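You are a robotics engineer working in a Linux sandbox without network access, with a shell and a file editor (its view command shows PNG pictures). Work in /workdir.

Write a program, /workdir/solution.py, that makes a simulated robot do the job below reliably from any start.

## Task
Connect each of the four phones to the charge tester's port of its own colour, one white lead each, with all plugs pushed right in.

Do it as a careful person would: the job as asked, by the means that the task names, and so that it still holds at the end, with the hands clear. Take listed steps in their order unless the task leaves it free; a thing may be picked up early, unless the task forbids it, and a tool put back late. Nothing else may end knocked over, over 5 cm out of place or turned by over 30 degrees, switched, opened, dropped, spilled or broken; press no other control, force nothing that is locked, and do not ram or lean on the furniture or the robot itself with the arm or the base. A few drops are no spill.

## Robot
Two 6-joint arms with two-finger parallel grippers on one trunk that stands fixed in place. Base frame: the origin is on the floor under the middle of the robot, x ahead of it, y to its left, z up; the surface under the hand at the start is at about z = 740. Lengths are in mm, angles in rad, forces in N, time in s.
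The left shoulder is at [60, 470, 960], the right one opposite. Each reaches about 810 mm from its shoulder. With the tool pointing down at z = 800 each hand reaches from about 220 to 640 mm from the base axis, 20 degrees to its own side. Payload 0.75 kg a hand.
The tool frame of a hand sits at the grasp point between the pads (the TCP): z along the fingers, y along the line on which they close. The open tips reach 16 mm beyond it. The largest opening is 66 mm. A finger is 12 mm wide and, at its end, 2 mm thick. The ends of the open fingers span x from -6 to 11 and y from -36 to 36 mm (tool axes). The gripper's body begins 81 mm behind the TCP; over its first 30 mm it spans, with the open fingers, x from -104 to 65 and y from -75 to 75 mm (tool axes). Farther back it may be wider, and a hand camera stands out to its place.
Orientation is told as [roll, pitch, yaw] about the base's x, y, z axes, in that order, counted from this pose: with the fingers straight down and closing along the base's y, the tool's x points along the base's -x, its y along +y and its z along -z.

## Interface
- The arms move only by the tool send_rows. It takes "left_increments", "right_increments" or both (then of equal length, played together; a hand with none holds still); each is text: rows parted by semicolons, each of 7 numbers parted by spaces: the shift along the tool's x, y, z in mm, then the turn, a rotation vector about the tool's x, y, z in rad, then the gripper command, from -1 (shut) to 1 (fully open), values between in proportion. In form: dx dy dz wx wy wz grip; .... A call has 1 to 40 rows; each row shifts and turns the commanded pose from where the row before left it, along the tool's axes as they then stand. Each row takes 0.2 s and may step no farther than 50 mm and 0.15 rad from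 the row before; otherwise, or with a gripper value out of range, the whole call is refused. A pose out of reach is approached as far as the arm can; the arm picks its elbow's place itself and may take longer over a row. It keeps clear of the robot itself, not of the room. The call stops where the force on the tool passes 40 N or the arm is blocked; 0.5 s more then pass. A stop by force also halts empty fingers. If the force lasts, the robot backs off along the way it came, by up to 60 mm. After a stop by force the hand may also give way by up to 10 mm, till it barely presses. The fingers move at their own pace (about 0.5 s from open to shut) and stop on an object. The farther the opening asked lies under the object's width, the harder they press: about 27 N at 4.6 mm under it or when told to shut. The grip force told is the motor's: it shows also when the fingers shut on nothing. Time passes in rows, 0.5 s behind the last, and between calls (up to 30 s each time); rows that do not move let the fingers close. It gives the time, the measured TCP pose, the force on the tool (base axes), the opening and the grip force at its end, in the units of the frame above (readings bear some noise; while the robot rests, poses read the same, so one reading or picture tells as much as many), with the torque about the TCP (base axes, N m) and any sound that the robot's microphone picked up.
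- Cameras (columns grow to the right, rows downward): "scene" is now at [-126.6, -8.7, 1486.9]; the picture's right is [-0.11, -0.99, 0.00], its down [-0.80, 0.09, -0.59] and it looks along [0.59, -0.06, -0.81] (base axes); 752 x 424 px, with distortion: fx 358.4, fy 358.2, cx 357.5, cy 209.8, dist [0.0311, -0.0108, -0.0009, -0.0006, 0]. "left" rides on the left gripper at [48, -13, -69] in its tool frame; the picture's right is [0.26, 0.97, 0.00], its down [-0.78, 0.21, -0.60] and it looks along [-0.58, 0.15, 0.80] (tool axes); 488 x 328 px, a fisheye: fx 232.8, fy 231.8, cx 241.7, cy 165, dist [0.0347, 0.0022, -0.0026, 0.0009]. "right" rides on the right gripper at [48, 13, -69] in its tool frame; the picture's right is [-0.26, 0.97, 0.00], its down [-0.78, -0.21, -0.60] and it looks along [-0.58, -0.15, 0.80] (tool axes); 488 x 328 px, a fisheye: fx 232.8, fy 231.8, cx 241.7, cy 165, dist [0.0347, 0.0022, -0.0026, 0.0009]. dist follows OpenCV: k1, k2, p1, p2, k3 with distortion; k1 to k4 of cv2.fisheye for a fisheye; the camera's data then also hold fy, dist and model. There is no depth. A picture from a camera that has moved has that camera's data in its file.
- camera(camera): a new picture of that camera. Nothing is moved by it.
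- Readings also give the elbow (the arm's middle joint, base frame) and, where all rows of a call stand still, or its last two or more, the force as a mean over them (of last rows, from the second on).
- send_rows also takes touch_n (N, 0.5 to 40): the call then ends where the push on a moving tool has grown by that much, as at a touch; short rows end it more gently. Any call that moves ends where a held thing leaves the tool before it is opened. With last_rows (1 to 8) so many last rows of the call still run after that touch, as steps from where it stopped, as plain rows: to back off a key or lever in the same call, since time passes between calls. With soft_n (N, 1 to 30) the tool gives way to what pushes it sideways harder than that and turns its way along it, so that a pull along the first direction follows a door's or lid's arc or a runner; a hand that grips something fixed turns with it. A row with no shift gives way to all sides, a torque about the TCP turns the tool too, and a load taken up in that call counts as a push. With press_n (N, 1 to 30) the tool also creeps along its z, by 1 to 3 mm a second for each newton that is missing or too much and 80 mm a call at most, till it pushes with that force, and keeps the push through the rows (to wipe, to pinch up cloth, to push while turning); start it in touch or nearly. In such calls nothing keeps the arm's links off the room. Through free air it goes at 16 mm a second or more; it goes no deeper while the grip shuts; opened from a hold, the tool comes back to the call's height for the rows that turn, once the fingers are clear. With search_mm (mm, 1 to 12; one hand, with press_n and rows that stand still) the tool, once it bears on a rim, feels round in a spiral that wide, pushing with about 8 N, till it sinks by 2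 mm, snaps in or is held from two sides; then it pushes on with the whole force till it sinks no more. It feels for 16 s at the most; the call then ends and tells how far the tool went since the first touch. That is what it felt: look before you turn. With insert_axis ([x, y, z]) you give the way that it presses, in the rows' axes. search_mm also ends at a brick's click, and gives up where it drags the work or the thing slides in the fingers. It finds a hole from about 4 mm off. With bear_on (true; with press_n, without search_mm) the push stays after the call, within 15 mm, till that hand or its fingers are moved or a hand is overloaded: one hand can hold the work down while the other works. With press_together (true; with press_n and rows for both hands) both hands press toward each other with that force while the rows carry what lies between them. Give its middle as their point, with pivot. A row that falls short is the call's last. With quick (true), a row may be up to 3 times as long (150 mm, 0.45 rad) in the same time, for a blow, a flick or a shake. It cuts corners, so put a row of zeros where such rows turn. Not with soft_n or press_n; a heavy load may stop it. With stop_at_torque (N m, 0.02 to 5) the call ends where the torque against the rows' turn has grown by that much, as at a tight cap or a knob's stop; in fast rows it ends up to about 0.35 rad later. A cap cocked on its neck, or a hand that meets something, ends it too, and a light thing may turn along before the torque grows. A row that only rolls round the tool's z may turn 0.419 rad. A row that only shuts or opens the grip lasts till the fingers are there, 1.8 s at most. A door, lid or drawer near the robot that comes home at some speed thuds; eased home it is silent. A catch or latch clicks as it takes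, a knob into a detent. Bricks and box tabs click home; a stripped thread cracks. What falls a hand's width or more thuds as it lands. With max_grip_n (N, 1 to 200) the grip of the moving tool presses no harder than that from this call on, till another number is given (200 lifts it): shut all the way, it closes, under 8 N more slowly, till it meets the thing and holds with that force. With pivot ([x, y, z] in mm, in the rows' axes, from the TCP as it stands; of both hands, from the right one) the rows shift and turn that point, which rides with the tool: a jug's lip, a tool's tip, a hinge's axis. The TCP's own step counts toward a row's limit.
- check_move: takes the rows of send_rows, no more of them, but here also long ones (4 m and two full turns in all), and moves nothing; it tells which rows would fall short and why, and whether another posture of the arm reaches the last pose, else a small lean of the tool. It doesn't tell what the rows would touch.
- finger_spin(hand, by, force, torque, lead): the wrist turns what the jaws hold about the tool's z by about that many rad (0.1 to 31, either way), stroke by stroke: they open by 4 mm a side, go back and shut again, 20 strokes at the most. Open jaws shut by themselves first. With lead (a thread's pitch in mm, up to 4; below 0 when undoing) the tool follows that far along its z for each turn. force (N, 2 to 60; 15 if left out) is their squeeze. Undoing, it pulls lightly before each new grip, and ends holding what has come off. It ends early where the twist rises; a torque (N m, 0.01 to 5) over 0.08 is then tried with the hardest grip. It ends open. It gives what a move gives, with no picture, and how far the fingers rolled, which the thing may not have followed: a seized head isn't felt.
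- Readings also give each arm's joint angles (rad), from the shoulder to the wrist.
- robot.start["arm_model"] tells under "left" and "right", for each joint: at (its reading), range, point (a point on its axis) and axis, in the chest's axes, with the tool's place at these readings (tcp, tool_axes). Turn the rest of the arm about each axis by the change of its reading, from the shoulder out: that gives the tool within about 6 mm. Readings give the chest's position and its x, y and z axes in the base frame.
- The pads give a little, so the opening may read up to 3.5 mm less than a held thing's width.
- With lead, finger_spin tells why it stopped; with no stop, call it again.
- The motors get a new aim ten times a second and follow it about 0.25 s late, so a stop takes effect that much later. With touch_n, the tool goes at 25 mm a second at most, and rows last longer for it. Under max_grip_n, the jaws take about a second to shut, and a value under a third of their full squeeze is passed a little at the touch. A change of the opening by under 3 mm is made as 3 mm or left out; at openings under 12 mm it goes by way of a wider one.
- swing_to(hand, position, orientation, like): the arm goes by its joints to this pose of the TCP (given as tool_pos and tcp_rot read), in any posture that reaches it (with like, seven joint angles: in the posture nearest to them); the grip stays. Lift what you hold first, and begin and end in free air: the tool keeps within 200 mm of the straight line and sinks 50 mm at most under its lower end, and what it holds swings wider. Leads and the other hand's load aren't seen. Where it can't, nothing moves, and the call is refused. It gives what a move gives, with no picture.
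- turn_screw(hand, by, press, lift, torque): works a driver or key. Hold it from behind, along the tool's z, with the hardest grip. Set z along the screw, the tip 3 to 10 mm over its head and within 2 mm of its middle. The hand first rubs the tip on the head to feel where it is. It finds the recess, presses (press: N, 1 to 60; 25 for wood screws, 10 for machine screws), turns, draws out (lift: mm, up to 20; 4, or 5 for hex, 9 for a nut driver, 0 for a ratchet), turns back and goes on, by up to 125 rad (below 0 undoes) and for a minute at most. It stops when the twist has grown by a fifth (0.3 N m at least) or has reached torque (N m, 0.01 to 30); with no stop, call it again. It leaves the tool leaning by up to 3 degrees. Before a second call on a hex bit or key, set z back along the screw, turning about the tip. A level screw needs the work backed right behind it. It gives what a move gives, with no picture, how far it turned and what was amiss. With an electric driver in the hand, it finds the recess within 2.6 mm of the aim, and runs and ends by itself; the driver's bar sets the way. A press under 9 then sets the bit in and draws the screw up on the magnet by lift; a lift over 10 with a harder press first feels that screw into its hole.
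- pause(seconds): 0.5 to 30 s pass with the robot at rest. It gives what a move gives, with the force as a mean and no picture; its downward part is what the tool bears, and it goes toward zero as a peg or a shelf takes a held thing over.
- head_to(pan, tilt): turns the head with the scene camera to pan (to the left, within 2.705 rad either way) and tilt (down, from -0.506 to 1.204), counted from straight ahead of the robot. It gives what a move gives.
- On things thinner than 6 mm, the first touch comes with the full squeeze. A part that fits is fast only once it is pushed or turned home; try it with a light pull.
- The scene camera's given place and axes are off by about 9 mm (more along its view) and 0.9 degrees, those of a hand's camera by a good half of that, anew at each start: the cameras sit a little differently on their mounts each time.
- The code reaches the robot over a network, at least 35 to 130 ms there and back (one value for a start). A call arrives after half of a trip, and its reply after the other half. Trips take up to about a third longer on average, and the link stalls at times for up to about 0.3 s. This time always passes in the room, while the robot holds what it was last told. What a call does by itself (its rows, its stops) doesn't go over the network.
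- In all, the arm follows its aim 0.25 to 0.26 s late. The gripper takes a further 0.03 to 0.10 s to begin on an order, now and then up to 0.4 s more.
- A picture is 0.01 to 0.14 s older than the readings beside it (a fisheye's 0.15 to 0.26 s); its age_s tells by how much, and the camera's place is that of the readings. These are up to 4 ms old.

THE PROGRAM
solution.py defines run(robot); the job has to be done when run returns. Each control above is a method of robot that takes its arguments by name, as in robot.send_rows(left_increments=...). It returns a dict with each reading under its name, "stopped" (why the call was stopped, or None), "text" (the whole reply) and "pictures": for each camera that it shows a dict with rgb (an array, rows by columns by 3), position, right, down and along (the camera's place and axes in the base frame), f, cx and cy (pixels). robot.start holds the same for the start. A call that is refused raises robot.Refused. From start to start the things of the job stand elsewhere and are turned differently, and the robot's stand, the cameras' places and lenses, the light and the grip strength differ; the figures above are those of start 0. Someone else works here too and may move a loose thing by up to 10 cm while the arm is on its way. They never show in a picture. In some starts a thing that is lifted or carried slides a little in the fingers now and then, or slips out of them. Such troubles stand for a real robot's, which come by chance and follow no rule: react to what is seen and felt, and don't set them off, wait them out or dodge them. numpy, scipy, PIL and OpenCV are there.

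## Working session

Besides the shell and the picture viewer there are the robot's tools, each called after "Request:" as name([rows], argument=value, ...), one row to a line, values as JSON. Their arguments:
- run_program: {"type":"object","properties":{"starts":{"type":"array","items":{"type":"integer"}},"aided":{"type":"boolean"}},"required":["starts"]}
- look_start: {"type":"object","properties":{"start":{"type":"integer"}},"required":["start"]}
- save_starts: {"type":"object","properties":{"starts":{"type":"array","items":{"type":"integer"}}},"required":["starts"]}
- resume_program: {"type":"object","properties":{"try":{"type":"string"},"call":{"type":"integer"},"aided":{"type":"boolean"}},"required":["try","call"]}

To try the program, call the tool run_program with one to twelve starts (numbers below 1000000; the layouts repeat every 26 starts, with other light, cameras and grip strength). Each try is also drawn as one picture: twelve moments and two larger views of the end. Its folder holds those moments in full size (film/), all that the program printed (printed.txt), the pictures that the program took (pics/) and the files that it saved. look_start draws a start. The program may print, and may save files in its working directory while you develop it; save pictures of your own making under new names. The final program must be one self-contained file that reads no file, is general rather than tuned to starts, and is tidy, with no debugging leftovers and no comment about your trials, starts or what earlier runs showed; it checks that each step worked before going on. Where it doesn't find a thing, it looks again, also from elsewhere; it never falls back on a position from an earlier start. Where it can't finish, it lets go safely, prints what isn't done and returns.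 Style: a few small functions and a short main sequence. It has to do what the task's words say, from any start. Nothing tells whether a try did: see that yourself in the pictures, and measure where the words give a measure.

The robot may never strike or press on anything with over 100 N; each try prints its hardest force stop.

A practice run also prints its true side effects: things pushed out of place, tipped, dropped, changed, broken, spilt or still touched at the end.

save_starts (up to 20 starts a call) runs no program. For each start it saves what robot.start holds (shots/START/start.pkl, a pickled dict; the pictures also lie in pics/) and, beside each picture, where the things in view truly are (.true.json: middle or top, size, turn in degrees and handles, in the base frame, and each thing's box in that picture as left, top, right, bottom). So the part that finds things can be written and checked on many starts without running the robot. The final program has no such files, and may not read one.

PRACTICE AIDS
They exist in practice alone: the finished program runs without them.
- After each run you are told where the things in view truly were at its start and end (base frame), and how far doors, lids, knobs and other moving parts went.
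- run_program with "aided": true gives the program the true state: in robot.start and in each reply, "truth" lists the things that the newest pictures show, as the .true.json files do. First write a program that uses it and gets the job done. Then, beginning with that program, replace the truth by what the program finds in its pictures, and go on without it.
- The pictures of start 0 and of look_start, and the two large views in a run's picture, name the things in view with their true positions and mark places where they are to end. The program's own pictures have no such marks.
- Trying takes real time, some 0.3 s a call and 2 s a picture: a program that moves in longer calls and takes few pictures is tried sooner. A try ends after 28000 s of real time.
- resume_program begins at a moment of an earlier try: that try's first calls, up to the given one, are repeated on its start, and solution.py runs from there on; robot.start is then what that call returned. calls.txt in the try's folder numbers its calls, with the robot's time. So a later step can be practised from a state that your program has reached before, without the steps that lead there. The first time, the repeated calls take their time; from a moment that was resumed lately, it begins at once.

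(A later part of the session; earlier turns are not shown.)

View /workdir/v/a.png

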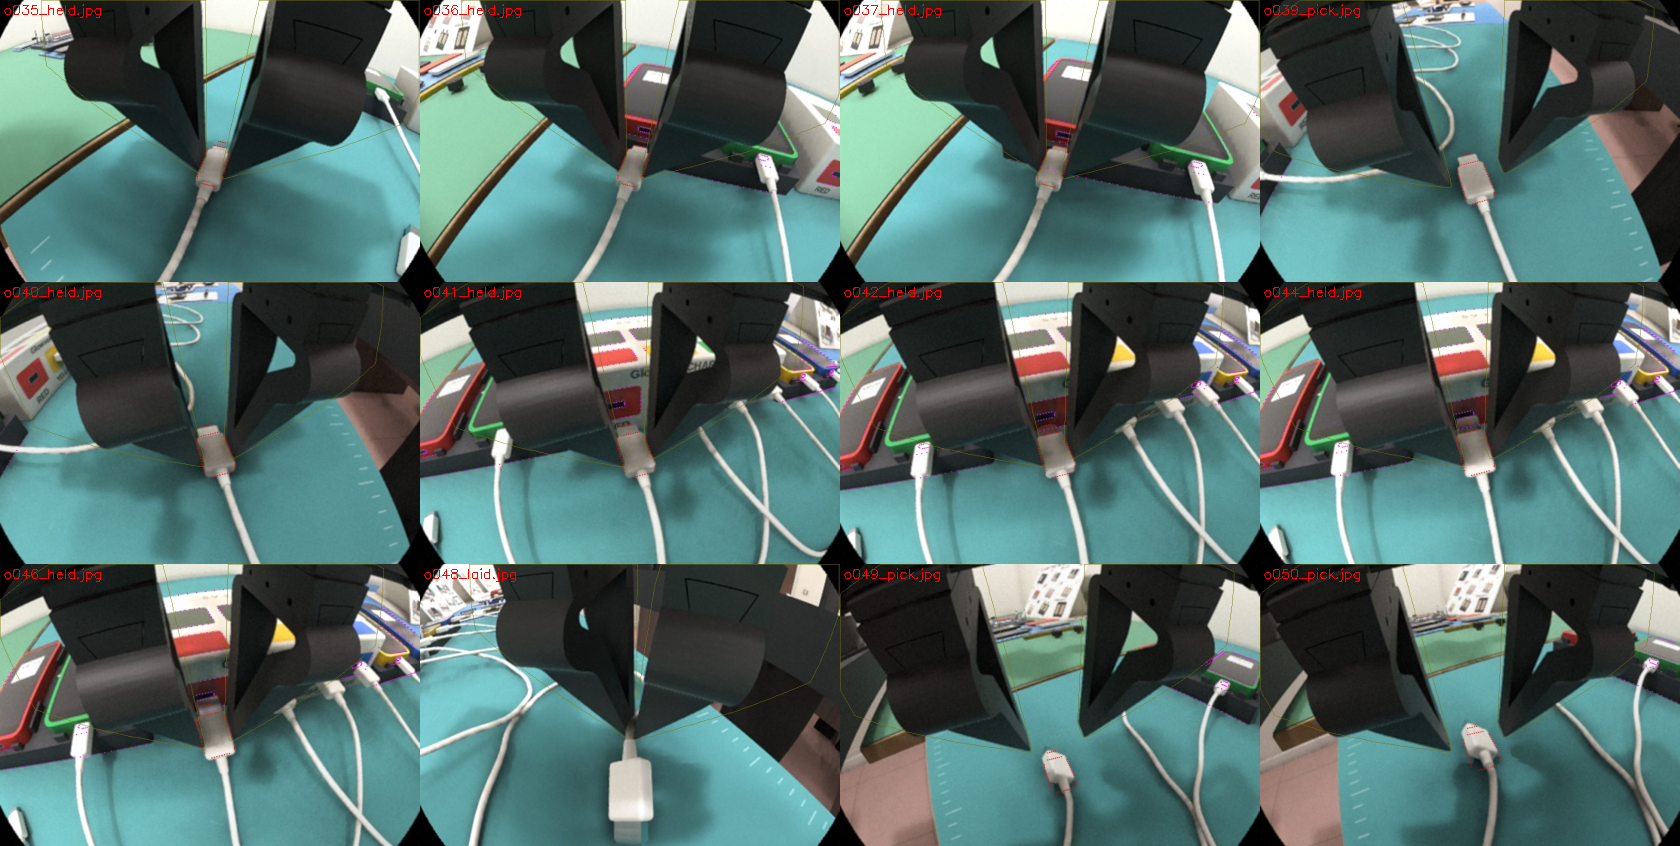

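```bash
cd /workdir && wc -l core.py percep.py plan.py task.py dbg.py && cat core.py
```

```text
  465 core.py
  167 percep.py
   99 plan.py
  272 task.py
   33 dbg.py
 1036 total
from itertools import combinations, permutations

import cv2
import numpy as np
from numpy.linalg import inv, norm
from scipy.optimize import linear_sum_assignment
from scipy.spatial.transform import Rotation

X, Y, Z = np.eye(3)
DOWN = np.diag([-1.0, 1.0, -1.0])
TABLE = 740
STIFFNESS = np.array([165, 420, 400, 75, 165, 60]) * 1e3


# ---------------------------------------------------------------- geometry

def frame(place=(0, 0, 0), axes=np.eye(3)):
    pose = np.eye(4)
    pose[:3, :3], pose[:3, 3] = axes, place
    return pose


def twist(v):
    return frame(v[:3], cv2.Rodrigues(np.array(v[3:6], float))[0])


def untwist(pose):
    return np.r_[pose[:3, 3], Rotation.from_matrix(pose[:3, :3]).as_rotvec()]


def level(place, yaw=0.0):
    return twist([*place, 0, 0, yaw])


def heading(pose):
    return np.arctan2(pose[1, 0], pose[0, 0])


def carry(pose, points):
    return np.asarray(points) @ pose[:3, :3].T + pose[:3, 3]


def gap(pose, goal):
    """Shift and turn, in the outer axes, that lead from pose to goal."""
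    return np.r_[goal[:3, 3] - pose[:3, 3], Rotation.from_matrix(goal[:3, :3] @ pose[:3, :3].T).as_rotvec()]


def leaning(place, yaw, tilt):
    """Hand pose with the middle of the fingertips at place, leaning back by tilt."""
    return level(place, yaw) @ twist([0, 0, 0, 0, -tilt, 0]) @ frame(axes=DOWN) @ frame(-PAD)


# ---------------------------------------------------------------- pictures

class View:
    """One picture with its lens; pose is the camera's place in the frame of the work."""

    def __init__(self, shot):
        self.shot = shot
        self.rgb = shot['rgb'].astype(np.float32)
        self.fisheye = shot['model'] == 'fisheye'
        axes = np.column_stack([shot['right'], shot['down'], shot['along']])
        self.pose = frame(shot['position'], Rotation.from_matrix(axes).as_matrix())

    def project(self, p):
        s, k = self.shot, self.shot['dist']
        if self.fisheye:
            r = np.hypot(p[..., 0], p[..., 1]) + 1e-9
            t = np.arctan2(r, p[..., 2])
            scale = t * np.polyval([*k[::-1], 1], t * t) / r
            x, y = p[..., 0] * scale, p[..., 1] * scale
        else:
            a, b = p[..., 0] / p[..., 2], p[..., 1] / p[..., 2]
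            r = a * a + b * b
            scale = np.polyval([k[4], k[1], k[0], 1], r)
            x = a * scale + 2 * k[2] * a * b + k[3] * (r + 2 * a * a)
            y = b * scale + 2 * k[3] * a * b + k[2] * (r + 2 * b * b)
        return np.stack([x * s['f'] + s['cx'], y * s['fy'] + s['cy']], -1)

    def inside(self, uv):
        h, w = self.rgb.shape[:2]
        return (uv > 3).all(-1) & (uv[..., 0] < w - 4) & (uv[..., 1] < h - 4)


def sample(image, uv):
    flat = uv.reshape(-1, 2).astype(np.float32)
    rows = np.resize(flat, (len(flat) // 1000 + 1, 1000, 2))
    out = cv2.remap(image, rows, None, cv2.INTER_LINEAR, borderMode=cv2.BORDER_REPLICATE)
    return out.reshape(-1, *image.shape[2:])[:len(flat)].reshape(uv.shape[:-1] + image.shape[2:])


# ---------------------------------------------------------------- outlines of the things
# An outline is an array of edge points. Each row holds the place, the edge's direction, the way
# inward, the side from which it shows, the change of colour inward and how exact that must be.

SHADE = dict(red=(200, 50, 45), green=(40, 150, 70), blue=(35, 80, 190), yellow=(210, 185, 50),
             front=(170, 180, 178), top=(235, 238, 235), dark=(40, 42, 46), mat=(75, 155, 160),
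             display=(105, 120, 105), light=(110, 170, 170), white=(175, 130, 135), steel=(135, 125, 130))
PAD = np.array([4.3, 0.0, 16.0])


def edge(a, b, count, inner, outer, inward, facing, strict=0.7):
    a, b = np.array(a, float), np.array(b, float)
    change = np.subtract(SHADE[inner], SHADE[outer])
    rest = np.r_[(b - a) / norm(b - a), inward, facing, change / norm(change), strict]
    return np.c_[a + np.outer((np.arange(count) + 0.5) / count, b - a), np.tile(rest, (count, 1))]


def panel(mid, u, v, size, corner, counts, inner, outer):
    hu, hv, facing = size[0] / 2, size[1] / 2, np.cross(v, u)
    edges = []
    for s in (-1, 1):
        a, b = mid + s * hv * v, mid + s * hu * u
        edges += [edge(a - (hu - corner) * u, a + (hu - corner) * u, counts[0], inner, outer, -s * v, facing),
                  edge(b - (hv - corner) * v, b + (hv - corner) * v, counts[1], inner, outer, -s * u, facing)]
    return edges


TESTER_PORTS = dict(red=69, yellow=23, green=-23, blue=-69)
CRADLE_SLOTS = (245, 153, -153, -245)


def bench_outline(phones):
    """Tester, phones and cradles; the origin is on the table under the middle of the tester's front."""
    edges = [edge([109, -90, 62.1], [109, 90, 62.1], 20, 'top', 'mat', -X, Z)]
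    for colour, y in TESTER_PORTS.items():
        edges += panel(np.array([0, y, 32.1]), Y, Z, (37.3, 27.2), 4, (10, 5), colour, 'front')
        edges += panel(np.array([0, y, 32]), Y, Z, (13, 5.3), 1, (6, 3), 'dark', colour)
        edges += panel(np.array([15.3, y, 62.1]), Y, X, (36.9, 21.5), 3, (8, 5), colour, 'top')
        edges += panel(np.array([52.7, y, 62.1]), Y, X, (36.6, 30), 3, (8, 5), 'display', 'top')
    for colour, y in phones.items():
        edges += panel(np.array([68, y, 36]), Y, X, (60.6, 128.6), 8, (14, 16), 'dark', colour)
        edges += panel(np.array([0, y, 29]), Y, Z, (9.3, 4.2), 1, (5, 2), 'dark', colour)
        edges += [edge([0, y - 13, 22], [0, y + 13, 22], 6, colour, 'dark', Z, -X)]
        edges += [edge([12, y + s * 34, 36], [124, y + s * 34, 36], 16, colour, 'dark', -s * Y, -s * Y) for s in (-1, 1)]
    edges += [edge([-5.4, y - 85, 0], [-5.4, y + 85, 0], 30, 'dark', 'mat', Z, -X) for y in (-199, 199)]
    return np.vstack(edges)


def finger_outline(width):
    edges = []
    for s in (-1, 1):
        rear, front = np.array([9.1, s * width / 2, 16]), np.array([-0.6, s * width / 2, 16])
        up_front, up_rear = np.array([-0.349, s * 0.096, -1]), np.array([0.208, s * 0.419, -1])
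        outer = rear + s * 2.24 * Y
        edges += [edge(front + 2 * up_front, front + 48 * up_front, 24, 'dark', 'light', X + s * Y, -Z),
                  edge(rear - 1.5 * X, front + 1.5 * X, 6, 'dark', 'light', s * Y - Z, -Z),
                  edge(outer + 2 * up_rear, outer + 30 * up_rear, 16, 'dark', 'light', -X, -Z)]
    return np.vstack(edges)


def finger_mask(view, mount, width):
    """Pixels that the fingers may cover."""
    mask = np.zeros(view.rgb.shape[:2], np.uint8)
    corners = np.array([[9.1, 0, 16], [-0.6, 0, 16], [9.1, 2.2, 16], [-0.6, 2.2, 16], [-25, 6.7, -54], [-25, 40, -54],
                        [20, 5, -36], [21, 30, -36], [20, 6.7, -62], [22, 42, -52], [10, 46, -75], [-30, 6.7, -80]])
    pairs = np.linspace(corners[:, None], corners[None], 6).reshape(-1, 3)
    for s in (-1, 1):
        uv = view.project(carry(inv(mount), (pairs + Y * width / 2) * [1, s, 1]))
        cv2.fillConvexPoly(mask, cv2.convexHull(uv.round().astype(np.int32)), 1)
    return cv2.dilate(mask, np.ones((3, 3), np.uint8))


PLUGS = dict(large=dict(body=(24, 16, 9), shell=(9, 12.4, 4.6)), small=dict(body=(24, 12, 8), shell=(7, 8.5, 3.4)))


def plug_outline(kind, eye):
    """Outline of a plug as seen from eye; the origin is where the shell leaves the body."""
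    radius, size, edges = 1.8, np.array(PLUGS[kind]['body']), []
    half, axes = size / 2 - radius, np.eye(3)
    for a, count in enumerate((10, 8, 3)):
        i, j = (a + 1) % 3, (a + 2) % 3
        for si, sj in ((1, 1), (1, -1), (-1, 1), (-1, -1)):
            core = si * half[i] * axes[i] + sj * half[j] * axes[j] - X * size[0] / 2
            sight = (eye - core) * (1 - axes[a])
            rise, sight = radius / norm(sight), sight / norm(sight)
            for s in (-1, 1):
                n = sight * rise + s * np.cross(axes[a], sight) * np.sqrt(1 - rise ** 2)
                if min(n[i] * si, n[j] * sj) >= 0:
                    mid, span = core + radius * n, 0.9 * half[a] * axes[a]
                    edges.append(edge(mid - span, mid + span, count, 'white', 'mat', -n, sight, 0))
    length, width, height = PLUGS[kind]['shell']
    tip = np.array([length - 0.6, 0, height / 2 - 0.3])
    edges.append(edge(tip - 0.3 * width * Y, tip + 0.3 * width * Y, 5, 'steel', 'mat', -X, Z, 0.5))
    return np.vstack(edges)


# ---------------------------------------------------------------- fitting outlines to pictures

def lay(view, pose, outline, mask=None):
    """Pixels and inward normals of the edge points that show, for a thing at pose in the camera's frame."""
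    points, axes = carry(pose, outline[:, :3]), pose[:3, :3].T
    uv = view.project(points)
    along = view.project(points + 0.1 * outline[:, 3:6] @ axes) - uv
    inward = view.project(points + 0.1 * outline[:, 6:9] @ axes) - uv
    normal = along[:, ::-1] * [-1, 1] / (norm(along, axis=1, keepdims=True) + 1e-12)
    normal *= np.sign((normal * inward).sum(1, keepdims=True))
    shows = (outline[:, 9:12] @ axes * points).sum(1) < -0.12 * norm(points, axis=1)
    shows &= view.inside(uv) & (points[:, 2] > 15)
    if mask is not None:
        shows &= sample(mask, uv) == 0
    return outline[shows], uv[shows], normal[shows]


def contrast(change, outline):
    along = (change * outline[..., 12:15]).sum(-1)
    return along * (along > outline[..., 15] * norm(change, axis=-1))


def seek_edges(view, outline, uv, normal, reach):
    """Offset along each normal to the edge of the expected colours, and whether there is one."""
    steps = np.arange(-reach - 1, reach + 1.01, 0.5)
    profile = sample(view.rgb, uv[:, None] + steps[:, None] * normal[:, None])
    slope, steps = (profile[:, 4:] - profile[:, :-4]) / 2, steps[2:-2]
    strength, plain = contrast(slope, outline[:, None]), (slope * outline[:, None, 12:15]).sum(-1)
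    best = np.argmax(strength * np.exp(-0.5 * (steps / reach) ** 2), 1).clip(1, len(steps) - 2)
    left, mid, right = (plain[np.arange(len(best)), best + k] for k in (-1, 0, 1))
    offset = steps[best] + 0.5 * np.clip(0.5 * (left - right) / np.minimum(left - 2 * mid + right, -1e-6), -1, 1)
    return offset, (strength[np.arange(len(best)), best] > 5) & (abs(offset) < reach - 0.6)


def best_guess(view, guesses, outline, mask=None, blur=1.5):
    """The one among many nearby poses under which the outline meets the most contrast."""
    outline, _, normal = lay(view, guesses[len(guesses) // 2], outline, mask)
    uv = view.project(np.einsum('gij,nj->gni', guesses[:, :3, :3], outline[:, :3]) + guesses[:, None, :3, 3])
    image = cv2.GaussianBlur(view.rgb, (0, 0), blur)
    change = sample(image, uv + blur * normal) - sample(image, uv - blur * normal)
    return guesses[np.minimum(contrast(change, outline), 40).sum(1).argmax()]


def grid(*spans):
    """All twists within +-span in each part; a span is (extent, step)."""
    axes = [np.arange(-round(extent / step), round(extent / step) + 1) * step for extent, step in spans]
    v = np.stack(np.meshgrid(*axes, indexing='ij'), -1).reshape(-1, 6)
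    poses = np.tile(np.eye(4), (len(v), 1, 1))
    poses[:, :3, 3], poses[:, :3, :3] = v[:, :3], Rotation.from_rotvec(v[:, 3:]).as_matrix()
    return poses


def fit(view, outline, prior, spread, first=None, mask=None, reaches=(4, 3, 2, 2)):
    """Pose of a thing in the camera's frame, near prior with the covariance spread (in the thing's axes).

    Gives the pose, its covariance, the share of the edge points in view that fit, and their number.
    """
    pose, weight = prior if first is None else first, inv(spread)
    for reach in reaches:
        edges, uv, normal = lay(view, pose, outline, mask)
        if len(edges) < 8:
            return prior, spread, 0.0, 0
        offset, found = seek_edges(view, edges, uv, normal, reach)
        target = (uv * normal).sum(1) + offset
        for _ in range(4):
            def across(p):
                return (view.project(carry(p, edges[:, :3])) * normal).sum(1)
            now = across(pose)
            slope = np.stack([across(pose @ nudge) - now for nudge in NUDGES], 1) / 1e-5
            miss = target - now
            trust = found / (1 + (4 * miss / reach) ** 2) ** 2 / (reach / 3) ** 2
            hessian = slope.T @ (slope * trust[:, None]) + weight
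            pose = pose @ twist(np.linalg.solve(hessian, slope.T @ (trust * miss) - weight @ untwist(inv(prior) @ pose)))
    good = found & (abs(miss) < 0.7)
    return pose, inv(hessian), good.mean(), good.sum()


NUDGES = [twist(1e-5 * v) for v in np.eye(6)]
STILL = (0, 1)


def likeness(rgb, colour):
    """How strongly pixels show the hue of a colour, whatever their brightness."""
    hue = np.subtract(SHADE[colour], np.mean(SHADE[colour]))
    tint = (rgb - rgb.mean(-1, keepdims=True)) / (rgb.mean(-1, keepdims=True) + 20)
    along = tint @ hue / norm(hue)
    return np.minimum(along, 0.6) - 1.5 * np.sqrt(np.maximum((tint ** 2).sum(-1) - along ** 2, 0))


def find_bench(view):
    """Pose of the tester in the base frame and the slot of each phone, from the scene camera; None if unseen."""
    poses = grid((200, 5), (320, 5), STILL, STILL, STILL, (0.48, 0.08))
    poses[:, :3, 3] += [520, 0, TABLE]
    score = 0
    for colour, y in TESTER_PORTS.items():
        spots = np.array([[15, y - 10, 62, 1], [15, y + 10, 62, 1], [0, y - 12, 32, 1], [0, y + 12, 32, 1]])
        uv = view.project(carry(inv(view.pose), (poses @ spots.T)[:, :3].transpose(0, 2, 1)))
        score = score + likeness(sample(view.rgb, uv), colour).mean(1)
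    seen = inv(view.pose) @ poses[score.argmax()]
    spread = np.diag([10, 10, 4, 0.01, 0.01, 0.1]) ** 2
    seen, _, share, _ = fit(view, bench_outline({}), seen, spread)
    rims = np.array([[(x, y + side, 36) for x in range(15, 125, 5) for side in (-32, 32)] for y in CRADLE_SLOTS])
    rgb = sample(view.rgb, view.project(carry(seen, rims)))
    votes = np.array([np.percentile(likeness(rgb, colour), 70, axis=1) for colour in TESTER_PORTS])
    slots = linear_sum_assignment(-votes)[1]
    phones = {colour: CRADLE_SLOTS[slot] for colour, slot in zip(TESTER_PORTS, slots)}
    seen, _, share, count = fit(view, bench_outline(phones), seen, spread, reaches=(2, 2))
    debug('bench', round(score.max(), 2), round(share, 2), count, votes[range(4), slots], phones, untwist(view.pose @ seen))
    return (view.pose @ seen, phones) if share > 0.45 and votes[range(4), slots].min() > 0 else None


# ---------------------------------------------------------------- the arms

class Arm:
    """One arm with its camera. A Kalman filter learns from each picture how the readings differ from the truth.

    Its state is the bench's place and yaw (4), the joints' offsets (6) and what remains at the hand (6).
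    """

    def __init__(self, robot, side):
        self.robot, self.side, self.sign = robot, side, 1 if side == 'left' else -1
        model, real = robot.start['arm_model'][side], [0, 1, 3, 4, 5, 6]
        chest = np.array(robot.start['chest position'])
        self.zero, self.limits = np.array(model['at'])[real], np.array(model['range'])[real]
        self.points, axes = np.array(model['point'])[real] + chest, np.array(model['axis'])[real]
        self.axes = axes / norm(axes, axis=1, keepdims=True)
        self.home = frame(model['tcp'] + chest, Rotation.from_matrix(np.transpose(model['tool_axes'])).as_matrix())
        self.grip, self.rest = 1.0, leaning([340, self.sign * 330, TABLE + 190], 0, 0)
        self.read(robot.start)
        self.command = self.reading
        self.mount = inv(self.reading) @ View(robot.start['pictures'][side]).pose
        self.state, self.bench = np.zeros(16), None
        self.spread = np.diag(np.r_[15, 15, 5, 0.03, 0.015, 0.015, 0.015, 0.06, 0.03, 0.1, 2, 2, 2, [0.01] * 3] ** 2)
        self.seen_at = self.q

    def read(self, reply):
        self.reply = reply
        turn = Rotation.from_euler('xyz', reply[self.side + '_tcp_rot']).as_matrix()
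        self.reading = frame(reply[self.side + '_tool_pos'], turn @ DOWN)
        self.q = np.delete(reply[self.side + '_joint angles'], 2)
        self.q = self.solve(self.reading)
        self.width, self.force = reply[self.side + '_width'], np.array(reply[self.side + '_force'])

    def forward(self, q):
        """Tool pose at the joint angles q, and its Jacobian."""
        pose, axes, points = np.eye(4), [], []
        for axis, point, angle in zip(self.axes, self.points, q - self.zero):
            axes.append(pose[:3, :3] @ axis)
            points.append(carry(pose, point))
            turn = cv2.Rodrigues(axis * angle)[0]
            pose = pose @ frame(point - turn @ point, turn)
        pose = pose @ self.home
        return pose, np.vstack([np.cross(axes, pose[:3, 3] - points).T, np.transpose(axes)])

    def solve(self, goal):
        q = self.q
        for _ in range(40):
            pose, jacobian = self.forward(q)
            step = np.linalg.lstsq(jacobian, gap(pose, goal), rcond=None)[0]
            q = np.clip(q + step * min(1, 0.25 / (abs(step).max() + 1e-12)), *self.limits.T)
            if abs(step).max() < 1e-6:
                break
        return q

    def hand(self, state=None):
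        """True pose of the hand in the bench's frame."""
        s = self.state if state is None else state
        return inv(level(s[:3], s[3])) @ self.forward(self.q + s[4:10])[0] @ twist(s[10:])

    def joints_for(self, hand):
        s = self.state
        return self.solve(level(s[:3], s[3]) @ hand @ inv(twist(s[10:]))) - s[4:10]

    def ease(self, hand):
        """How far the arm is from limits and singular postures at a pose; 0 if it can't reach it."""
        q = self.joints_for(hand) + self.state[4:10]
        pose, jacobian = self.forward(q)
        if norm(gap(inv(level(self.state[:3], self.state[3])) @ pose @ twist(self.state[10:]), hand)) > 0.01:
            return 0.0
        return min(np.linalg.svd(jacobian / np.repeat([300, 1], 3)[:, None])[1][-1], abs(self.limits.T - q).min())

    def send(self, goals, hold=0, step=25.0, turn=0.1, **options):
        """Leads the commanded pose through the goals on straight lines."""
        poses = [self.command]
        for goal in goals:
            start, way = poses[-1], gap(poses[-1], goal)
            count = int(max(norm(way[:3]) / step, norm(way[3:]) / turn)) + 1
            poses += [frame(start[:3, 3] + t * way[:3], twist(t * way)[:3, :3] @ start[:3, :3])
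                      for t in np.arange(1, count + 1) / count]
        poses += [poses[-1]] * hold
        for first in range(0, len(poses) - 1, 40):
            part = poses[first:first + 41]
            rows = [[*untwist(inv(a) @ b), self.grip] for a, b in zip(part, part[1:])]
            text = '; '.join(' '.join(f'{v:.6f}' for v in row) for row in rows)
            self.read(self.robot.send_rows(**{self.side + '_increments': text}, **options))
            self.command = part[-1]
            if self.reply['stopped']:
                self.command = self.reading
                return False
        return True

    def move(self, *hands, **options):
        return self.send([self.forward(self.joints_for(hand))[0] for hand in hands], **options)

    def steer(self, hand, point=PAD, step=4.0, hold=0):
        """Corrects the command by what is missing to the pose; gives what a point of the hand then still misses.

        The shoulder sticks far more than the other joints, so it only ever moves on and down, never back.
        """
        need = self.joints_for(hand) - self.q
        aim = self.solve(self.command)
        if need[1] < 0:
            jacobian = self.forward(self.q)[1] * np.repeat([1, 20], 3)[:, None]
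            need = np.insert(np.linalg.lstsq(np.delete(jacobian, 1, 1), jacobian @ need, rcond=None)[0], 1, 0)
        self.send([self.forward(aim + need)[0]], step=step, hold=hold)
        miss = gap(self.hand() @ frame(point), hand @ frame(point))
        debug('steer', miss[:3], np.degrees(miss[3:]), ((self.solve(self.command) - self.q) * 1e3).round(), (need * 1e3).round(), self.force)
        return miss[:3]

    def settle(self, hand, within, point=PAD, tries=5):
        for _ in range(tries):
            if norm(gap(self.hand() @ frame(point), hand @ frame(point))[:3]) > within:
                self.steer(hand, point)

    def open(self, width):
        self.grip = width / 33 - 1
        self.send([], hold=3)

    @property
    def parked(self):
        return norm(self.command - self.rest) < 1

    def park(self):
        if not self.parked:
            raised = frame(Z * max(self.rest[2, 3] - self.command[2, 3], 0)) @ self.command
            self.send([raised], step=45)
            self.grip = 1.0
            self.send([self.rest], step=45, turn=0.14)

    def picture(self):
        self.seen = self.robot.camera(camera=self.side)
        return View(self.seen['pictures'][self.side])

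    def calibrate(self, views):
        """Finds the camera's true seat on the hand from the dark fingers in pictures with different backgrounds."""
        view = View(dict(views[0].shot, rgb=np.max([view.rgb for view in views], 0)))
        fingers, nominal = finger_outline(self.width), inv(self.mount)
        first = best_guess(view, grid((9, 0.75), (9, 0.75), (21, 1.5), STILL, STILL, STILL) @ nominal, fingers)
        pose, _, share, _ = fit(view, fingers, nominal, np.diag([6, 6, 6, 0.005, 0.005, 0.005]) ** 2, first)
        debug('calibrate', round(share, 2))
        if share > 0.75:
            self.mount = inv(pose)
        return share > 0.75

    def look(self, search=0.0, hidden=None):
        """Takes a picture and updates the filter from the bench's outline in it."""
        view = self.picture()
        moved = min(norm(self.q - self.seen_at), 0.5)
        self.spread[10:, 10:] += np.diag(np.repeat([0.15 + moved, 0.0005 + 0.004 * moved], 3) ** 2)
        self.seen_at = self.q
        before = self.hand()
        slope = np.stack([untwist(self.hand(self.state + 1e-6 * v) @ inv(before)) for v in np.eye(16)], 1) / -1e-6
        spread = slope @ self.spread @ slope.T
        prior, mask = inv(before @ self.mount), finger_mask(view, self.mount, self.width)
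        first = prior
        if search:
            turns = grid(STILL, STILL, STILL, (search, 0.01), (search, 0.01), (search, 0.035))
            first = best_guess(view, turns @ prior, self.bench[::4], mask, 2.0)
        pose, after, share, count = fit(view, self.bench, prior, spread, first, mask, (8, 6, 4, 3, 2, 2) if search else (3, 2, 2))
        debug(self.side, 'look', round(share, 2), count, gap(before @ frame(PAD), inv(self.mount @ pose) @ frame(PAD)) * [1, 1, 1, 57, 57, 57])
        view.good = share > 0.45 and count > 25
        if view.good:
            gain = self.spread @ slope.T @ inv(spread)
            self.spread -= gain @ (spread - after) @ gain.T
            self.state = self.state + gain @ untwist(inv(prior) @ pose)
            self.state[10:] = untwist(twist(self.state[10:]) @ inv(self.hand()) @ inv(self.mount @ pose))
        view.pose, view.mask = self.hand() @ self.mount, mask
        return view
```

```bash
cd /workdir && cat percep.py plan.py
```

```text
# ---------------------------------------------------------------- finding plugs and leads

PLAN = np.stack(np.meshgrid(np.arange(-300.0, 1), np.arange(-400.0, 401), [4.0], indexing='ij'), -1)[:, :, 0]
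HALF_LEAD = 162


def remoteness(view, points):
    """Distance of points from the camera; infinite for those that the picture doesn't show."""
    local = carry(inv(view.pose), points)
    uv, far = view.project(local), norm(local, axis=-1)
    return np.where(view.inside(uv) & (sample(view.mask, uv) == 0) & (local[..., 2] > 0.55 * far), far, np.inf)


def whiteness(view, size=31):
    """From 0 on the mat to 1 on white things that are narrower than size pixels."""
    rgb = cv2.GaussianBlur(view.rgb, (0, 0), 0.5)
    ground = cv2.blur(cv2.morphologyEx(rgb, cv2.MORPH_OPEN, np.ones((size, size))), (5, 5))
    white = np.clip(1.35 * ground.max(-1), 150, 255)
    return np.clip((rgb.min(-1) - ground.min(-1)) / np.maximum(white - ground.min(-1), 60), 0, 1)


def white_at(views, points, unseen=0.0):
    """Whiteness of points, each in the picture that shows it from nearest."""
    far = np.array([remoteness(view, points) for view in views])
    white = np.array([sample(view.white, view.project(carry(inv(view.pose), points))) for view in views])
    return np.where(np.isfinite(far.min(0)), np.take_along_axis(white, far.argmin(0)[None], 0)[0], unseen)


def patch(xs, ys):
    return np.stack(np.meshgrid(xs, ys), -1).reshape(-1, 2)


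STENCIL = [(patch(range(-22, -1, 3), (-4, 0, 4)), 1.0), (patch(range(-44, -25, 3), [0]), 0.6),
           (patch(range(-22, 8, 4), (-11, 11)), -0.7), (patch((-36, -32, -28), (-7, 7)), -0.4),
           (patch((11, 14, 17), (-4, 0, 4)), -0.4), (patch((3, 5), (-2, 2)), 0.1)]


def plug_guesses(views):
    """Level poses at which the table, seen from above, shows something of a plug's shape."""
    plan = white_at(views, PLAN)
    depth = cv2.GaussianBlur(cv2.distanceTransform((plan > 0.4).astype(np.uint8), cv2.DIST_L2, 5), (0, 0), 1.5)
    depth *= (cv2.dilate(depth, np.ones((31, 31))) < 12) & (PLAN[..., 0] < -6) & (abs(PLAN[..., 1]) < 368)
    near = grid((6, 1.5), (6, 1.5), STILL, STILL, STILL, (3.1, 0.1)) @ frame(12 * X)
    guesses = []
    while depth.max() > 3.0:
        spot = PLAN.reshape(-1, 3)[depth.argmax()]
        depth[norm(PLAN - spot, axis=-1) < 11] = 0
        poses, score = frame(spot - PLAN[0, 0] * [1, 1, 0]) @ near, 0
        for points, weight in STENCIL:
            xy = points @ poses[:, :2, :2].transpose(0, 2, 1) + poses[:, None, :2, 3]
            score = score + weight * sample(plan, xy[..., ::-1]).mean(1)
        if score.max() > 1.0:
            guesses.append((score.max(), frame(spot) @ near[score.argmax()]))
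    return sorted(guesses, key=lambda guess: -guess[0])


class Plug:
    """A plug's kind, its pose on the bench with the covariance, and the colour of the port that it sits in."""

    def __init__(self, kind, pose, error, colour=None):
        self.kind, self.pose, self.spread, self.colour = kind, pose, np.diag(error) ** 2, colour
        self.width, self.shell, self.doubt = PLUGS[kind]['body'][1], PLUGS[kind]['shell'][0], 0.0

    @property
    def middle(self):
        return carry(self.pose, -12 * X)

    @property
    def body(self):
        return carry(self.pose, np.outer((-4, -13, -22), X))

    def refit(self, view, drift=(0, 0, 0, 0, 0, 0)):
        """Fits the outline to a picture, given that it may have drifted so far; gives the share that fits."""
        spread = self.spread + np.diag(drift) ** 2
        prior = seen = inv(view.pose) @ self.pose
        for reaches in ((6, 4), (3, 2, 2)):
            outline = plug_outline(self.kind, inv(seen)[:3, 3])
            seen, self.spread, share, _ = fit(view, outline, prior, spread, seen, reaches=reaches)
        if norm(seen[:3, 3]) < 190: debug('refit', self.kind, round(share, 2), untwist(inv(prior) @ seen) * [1, 1, 1, 57, 57, 57], untwist(view.pose @ seen) * [1, 1, 1, 57, 57, 57])  # debug
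        self.pose = view.pose @ seen
        return share


def nearest_views(views, pose):
    return sorted(views, key=lambda view: remoteness(view, carry(pose, [10 * X, -30 * X])).max())


def seated_plugs(views, ports):
    """A plug for each port in front of which something white stands out."""
    plugs = []
    for (colour, kind), port in ports.items():
        view = nearest_views(views, port)[0]
        tops = np.array([np.c_[patch((-9, -7, -5), (y - 2, y, y + 2)), [4] * 9] for y in (0, -13, 13)])
        middle, *sides = np.median(sample(view.rgb, view.project(carry(inv(view.pose) @ port, tops))).min(-1), 1)
        PORTLOG.append((colour, kind, middle, middle - min(sides)))  # debug
        if middle > min(sides) + 75:
            plugs.append(Plug(kind, port, [1, 1, 1, 0.02, 0.05, 0.05], colour))
    return plugs


def loose_plugs(views):
    """All that may be a plug on the table, once as a large and once as a small one."""
    plugs = []
    for score, pose in plug_guesses(views):
        if all(norm(carry(pose, -12 * X) - other.middle) > 10 for other in plugs):
            for kind in PLUGS:
                plugs.append(plug := Plug(kind, pose, [3, 2, 1, 0.05, 0.05, 0.1]))
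                plug.doubt = 10 * (2.4 - score - plug.refit(nearest_views(views, pose)[0]))
    return plugs


def follow_cable(views, plug, count=26, beam=400):
    """The likeliest courses of the half of a lead that leaves a plug: their points, last headings and costs."""
    turns = np.array([0, -0.05, 0.05, -0.12, 0.12, -0.2, 0.2, -0.32, 0.32])
    paths, ways, costs = carry(plug.pose, [[-24 * X, -38 * X]]), np.array([heading(plug.pose) + np.pi]), np.zeros(1)
    for height in 2 + (paths[0, -1, 2] - 2) * (1 - np.linspace(0, 1.3, count).clip(0, 1) ** 1.3):
        parents, turn = np.repeat(np.arange(len(ways)), len(turns)), np.tile(turns, len(ways))
        ways = ways[parents] + turn
        points = paths[parents, -1] + HALF_LEAD / count * np.c_[np.cos(ways), np.sin(ways), 0 * ways]
        points[:, 2] = height
        costs = costs[parents] + 5 * turn ** 2 + 1 - np.minimum(white_at(views, points, 0.3) / 0.6, 1)
        order = costs.argsort()
        cells = np.c_[points[order, :2] / 2, ways[order] / 0.12].round() @ [1e6, 1e3, 1]
        keep = order[np.sort(np.unique(cells, return_index=True)[1])[:beam]]
        paths, ways, costs = np.hstack([paths[parents[keep]], points[keep, None]]), ways[keep], costs[keep]
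    return paths, ways, costs


class Lead:
    """Two plugs, the best course of a cable from the large to the small one, and the doubt that it is there."""

    def __init__(self, large, small):
        self.plugs, self.colour = (large, small), large.colour or small.colour
        self.loose = [plug for plug in self.plugs if not plug.colour]
        (a, way_a, cost_a), (b, way_b, cost_b) = large.courses, small.courses
        apart = (b[None, :, -1] - a[:, None, -1])[..., :2] @ [1, 1j] * np.exp(-1j * way_a[:, None])
        costs = cost_a[:, None] + cost_b + (apart.real / 8) ** 2 + (apart.imag / 3) ** 2
        costs += 12 * (1 + np.cos(way_a[:, None] - way_b))
        i, j = np.unravel_index(costs.argmin(), costs.shape)
        self.course = np.vstack([large.body[:2], a[i], b[j, ::-1], small.body[1::-1]])
        self.doubt = min(costs.min(), 28) + large.doubt + small.doubt
        self.trace = costs.min()  # debug

    def course_from(self, plug):
        return self.course if plug is self.plugs[0] else self.course[::-1]

    def partner(self, plug):
        return self.plugs[plug is self.plugs[0]]


def find_leads(views, seated):
    """The leads, up to four, that together best explain the pictures."""
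    plugs = [plug for plug in loose_plugs(views) if all(norm((plug.middle - other.middle)[:2]) > 15 for other in seated)]
    plugs = sorted(plugs, key=lambda plug: plug.doubt)[:24] + seated
    for plug in plugs:
        plug.courses = follow_cable(views, plug)
    done = [Lead(a, b) for a, b in combinations(seated, 2) if a.colour == b.colour]
    plugs = [plug for plug in plugs if all(plug not in lead.plugs for lead in done)]
    pairs = [(a, b) for a in plugs for b in plugs if (a.kind, b.kind) == tuple(PLUGS) and not (a.colour and b.colour)]
    leads = sorted((Lead(*pair) for pair in pairs), key=lambda lead: lead.doubt)[:24]

    def doubt(choice):
        middles = np.array([plug.middle for lead in choice for plug in lead.plugs]).reshape(-1, 3)
        twice = (norm(middles - middles[:, None], axis=-1) < 10).sum() > len(middles)
        return np.inf if twice else sum(lead.doubt - 25 - 8 * bool(lead.colour) for lead in choice)
    MARGIN[:] = [(doubt(c), c) for c in sorted((choice for count in range(5 - len(done)) for choice in combinations(leads, count)), key=doubt)[:60]]  # debug
    return done + list(min((choice for count in range(5 - len(done)) for choice in combinations(leads, count)), key=doubt))
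# ---------------------------------------------------------------- what to do next

def clearance(points, course):
    """Level distance between a course and each group of points."""
    return norm(points[..., None, :2] - course[:, :2], axis=-1).min((-1, -2))


def enclosed(points, course):
    """Whether points lie between the bench and a course that begins and ends there."""
    x, y = points[..., :1], points[..., 1:2]
    return (np.diff(course[:, 1] < y) & (course[1:, 0] < x)).sum(-1) % 2 == 1


def bow(ports, colour):
    """The course that a lead takes once it is plugged in at both ends."""
    a, b = (ports[colour, kind][1, 3] for kind in PLUGS)
    angle = np.linspace(0, np.pi, 50)
    return np.c_[-153 * np.sin(angle), (a + b) / 2 + (a - b) / 2 * np.cos(angle), 0 * angle]


def trapped(plug, port, course, margin):
    """Whether a plug lies under a plugged lead, or would have to be wound round it on the way to its port."""
    return clearance(plug.body, course) < margin or enclosed(plug.middle, course) > enclosed(carry(port, -30 * X), course)


def cables_round(plug, lead, leads):
    return np.vstack([other.course for other in leads if other is not lead] + [lead.course_from(plug)[24:]])


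def awkward(plug, lead, leads):
    """Whether the fingers lack the room to take a plug."""
    yaw = abs(heading(plug.pose))
    return clearance(plug.body, cables_round(plug, lead, leads)) < 15 or yaw > 1.4 or plug.middle[0] > -25 - 45 * np.sin(yaw)


def choose_order(leads, ports, colours):
    """The unfinished leads, each with a colour, in the order that buries the fewest plugs."""
    todo, bows = [lead for lead in leads if lead.loose], {colour: bow(ports, colour) for colour in TESTER_PORTS}
    crowded = {lead: sum(awkward(plug, lead, leads) for plug in lead.loose) for lead in todo}

    def trouble(order):
        cost = 0.8 * crowded[order[0][0]]
        for rank, (lead, colour) in enumerate(order):
            if colour not in ([lead.colour] if lead.colour else colours):
                return np.inf
            large, small = lead.plugs
            cost += 20 * rank * bool(lead.colour) + 5 * ((small.middle - large.middle)[1] * ports[colour, 'small'][1, 3] < 0)
            for plug in lead.loose:
                port = ports[colour, plug.kind]
                cost += (norm(plug.middle - port[:3, 3]) / 250) ** 2
                cost += sum(trapped(plug, port, bows[earlier], 30) for _, earlier in order[:rank])
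        return cost
    return min((list(zip(order, choice)) for order in permutations(todo)
                for choice in permutations(TESTER_PORTS, len(todo))), key=trouble)


def in_the_way(order, leads, ports):
    """The plugs that have to be pulled clear before the first lead is connected, each with its rank in the order."""
    plugged, found = [lead.course for lead in leads if not lead.loose], []
    for rank, (lead, colour) in enumerate(order):
        for plug in lead.loose:
            port = ports[colour, plug.kind]
            if rank:
                found += [(rank, plug)] * int(trapped(plug, port, bow(ports, order[0][1]), 30))
            elif awkward(plug, lead, leads) or any(trapped(plug, port, course, 18) for course in plugged):
                found.append((rank, plug))
    return found


def cable_grip(plug, lead, leads):
    """The nearest place behind a plug where the fingers can take its cable, and how far behind it that is."""
    course, others = lead.course_from(plug)[:32], cables_round(plug, lead, leads)
    cost = np.arange(len(course)) + 4 * np.maximum(17 - clearance(course[:, None], others), 0)
    cost += np.maximum(course[:, 0] + 65, 0) + np.maximum(-245 - course[:, 0], 0)
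    cost += sum(20 * enclosed(course, other.course) for other in leads if not other.loose)
    k = 5 + cost[5:-1].argmin()
    way = course[k - 1] - course[k + 1]
    return level([*course[k, :2], 0], np.arctan(way[1] / (way[0] + 1e-9))), k - 5


def clear_place(plug, rank, order, leads, ports):
    """Where to take a plug's cable and where to lay it down, so that no lead will cover the plug."""
    lead, colour = order[rank]
    grip, slack = cable_grip(plug, lead, leads)
    yaw = heading(plug.pose)
    goals = [level([x, y, 0], heading(grip) + np.clip(np.clip(yaw, -0.7, 0.7) - yaw, -0.8, 0.8))
             for x, y in patch(range(-245, -60, 10), range(-330, 331, 10))]
    bodies = np.array([carry(goal @ inv(grip), plug.body) for goal in goals])
    middles, partner = bodies[:, 1], lead.partner(plug).middle
    shift, apart = carry(inv(plug.pose), middles) + 13 * X, norm(middles - partner, axis=1)
    outward = (middles - partner)[:, 1] * np.sign((ports[colour, plug.kind] - ports[colour, lead.partner(plug).kind])[1, 3])
    faults = [24 - clearance(bodies, cables_round(plug, lead, leads)), 50 - outward, (apart - 200) / 2,
              middles[:, 0] + 65, -200 - middles[:, 0], abs(middles[:, 1]) - 325, -185 - (middles + partner)[:, 0] / 2,
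              min(slack, 5) / 20 * (norm(shift, axis=1) + 1.2 * shift[:, 0])]
    for course in [bow(ports, earlier) for _, earlier in order[:rank]] + [other.course for other in leads if not other.loose]:
        faults.append(40 - clearance(bodies, course) * np.where(enclosed(middles, course), -1, 1))
    best = np.argmin(norm(shift, axis=1) + 8 * np.maximum(faults, 0).sum(0))
    debug('clear_place', plug.middle[:2], '->', middles[best, :2], 'slack', slack, np.maximum(faults, 0)[:, best].round())
    return grip, goals[best]
```

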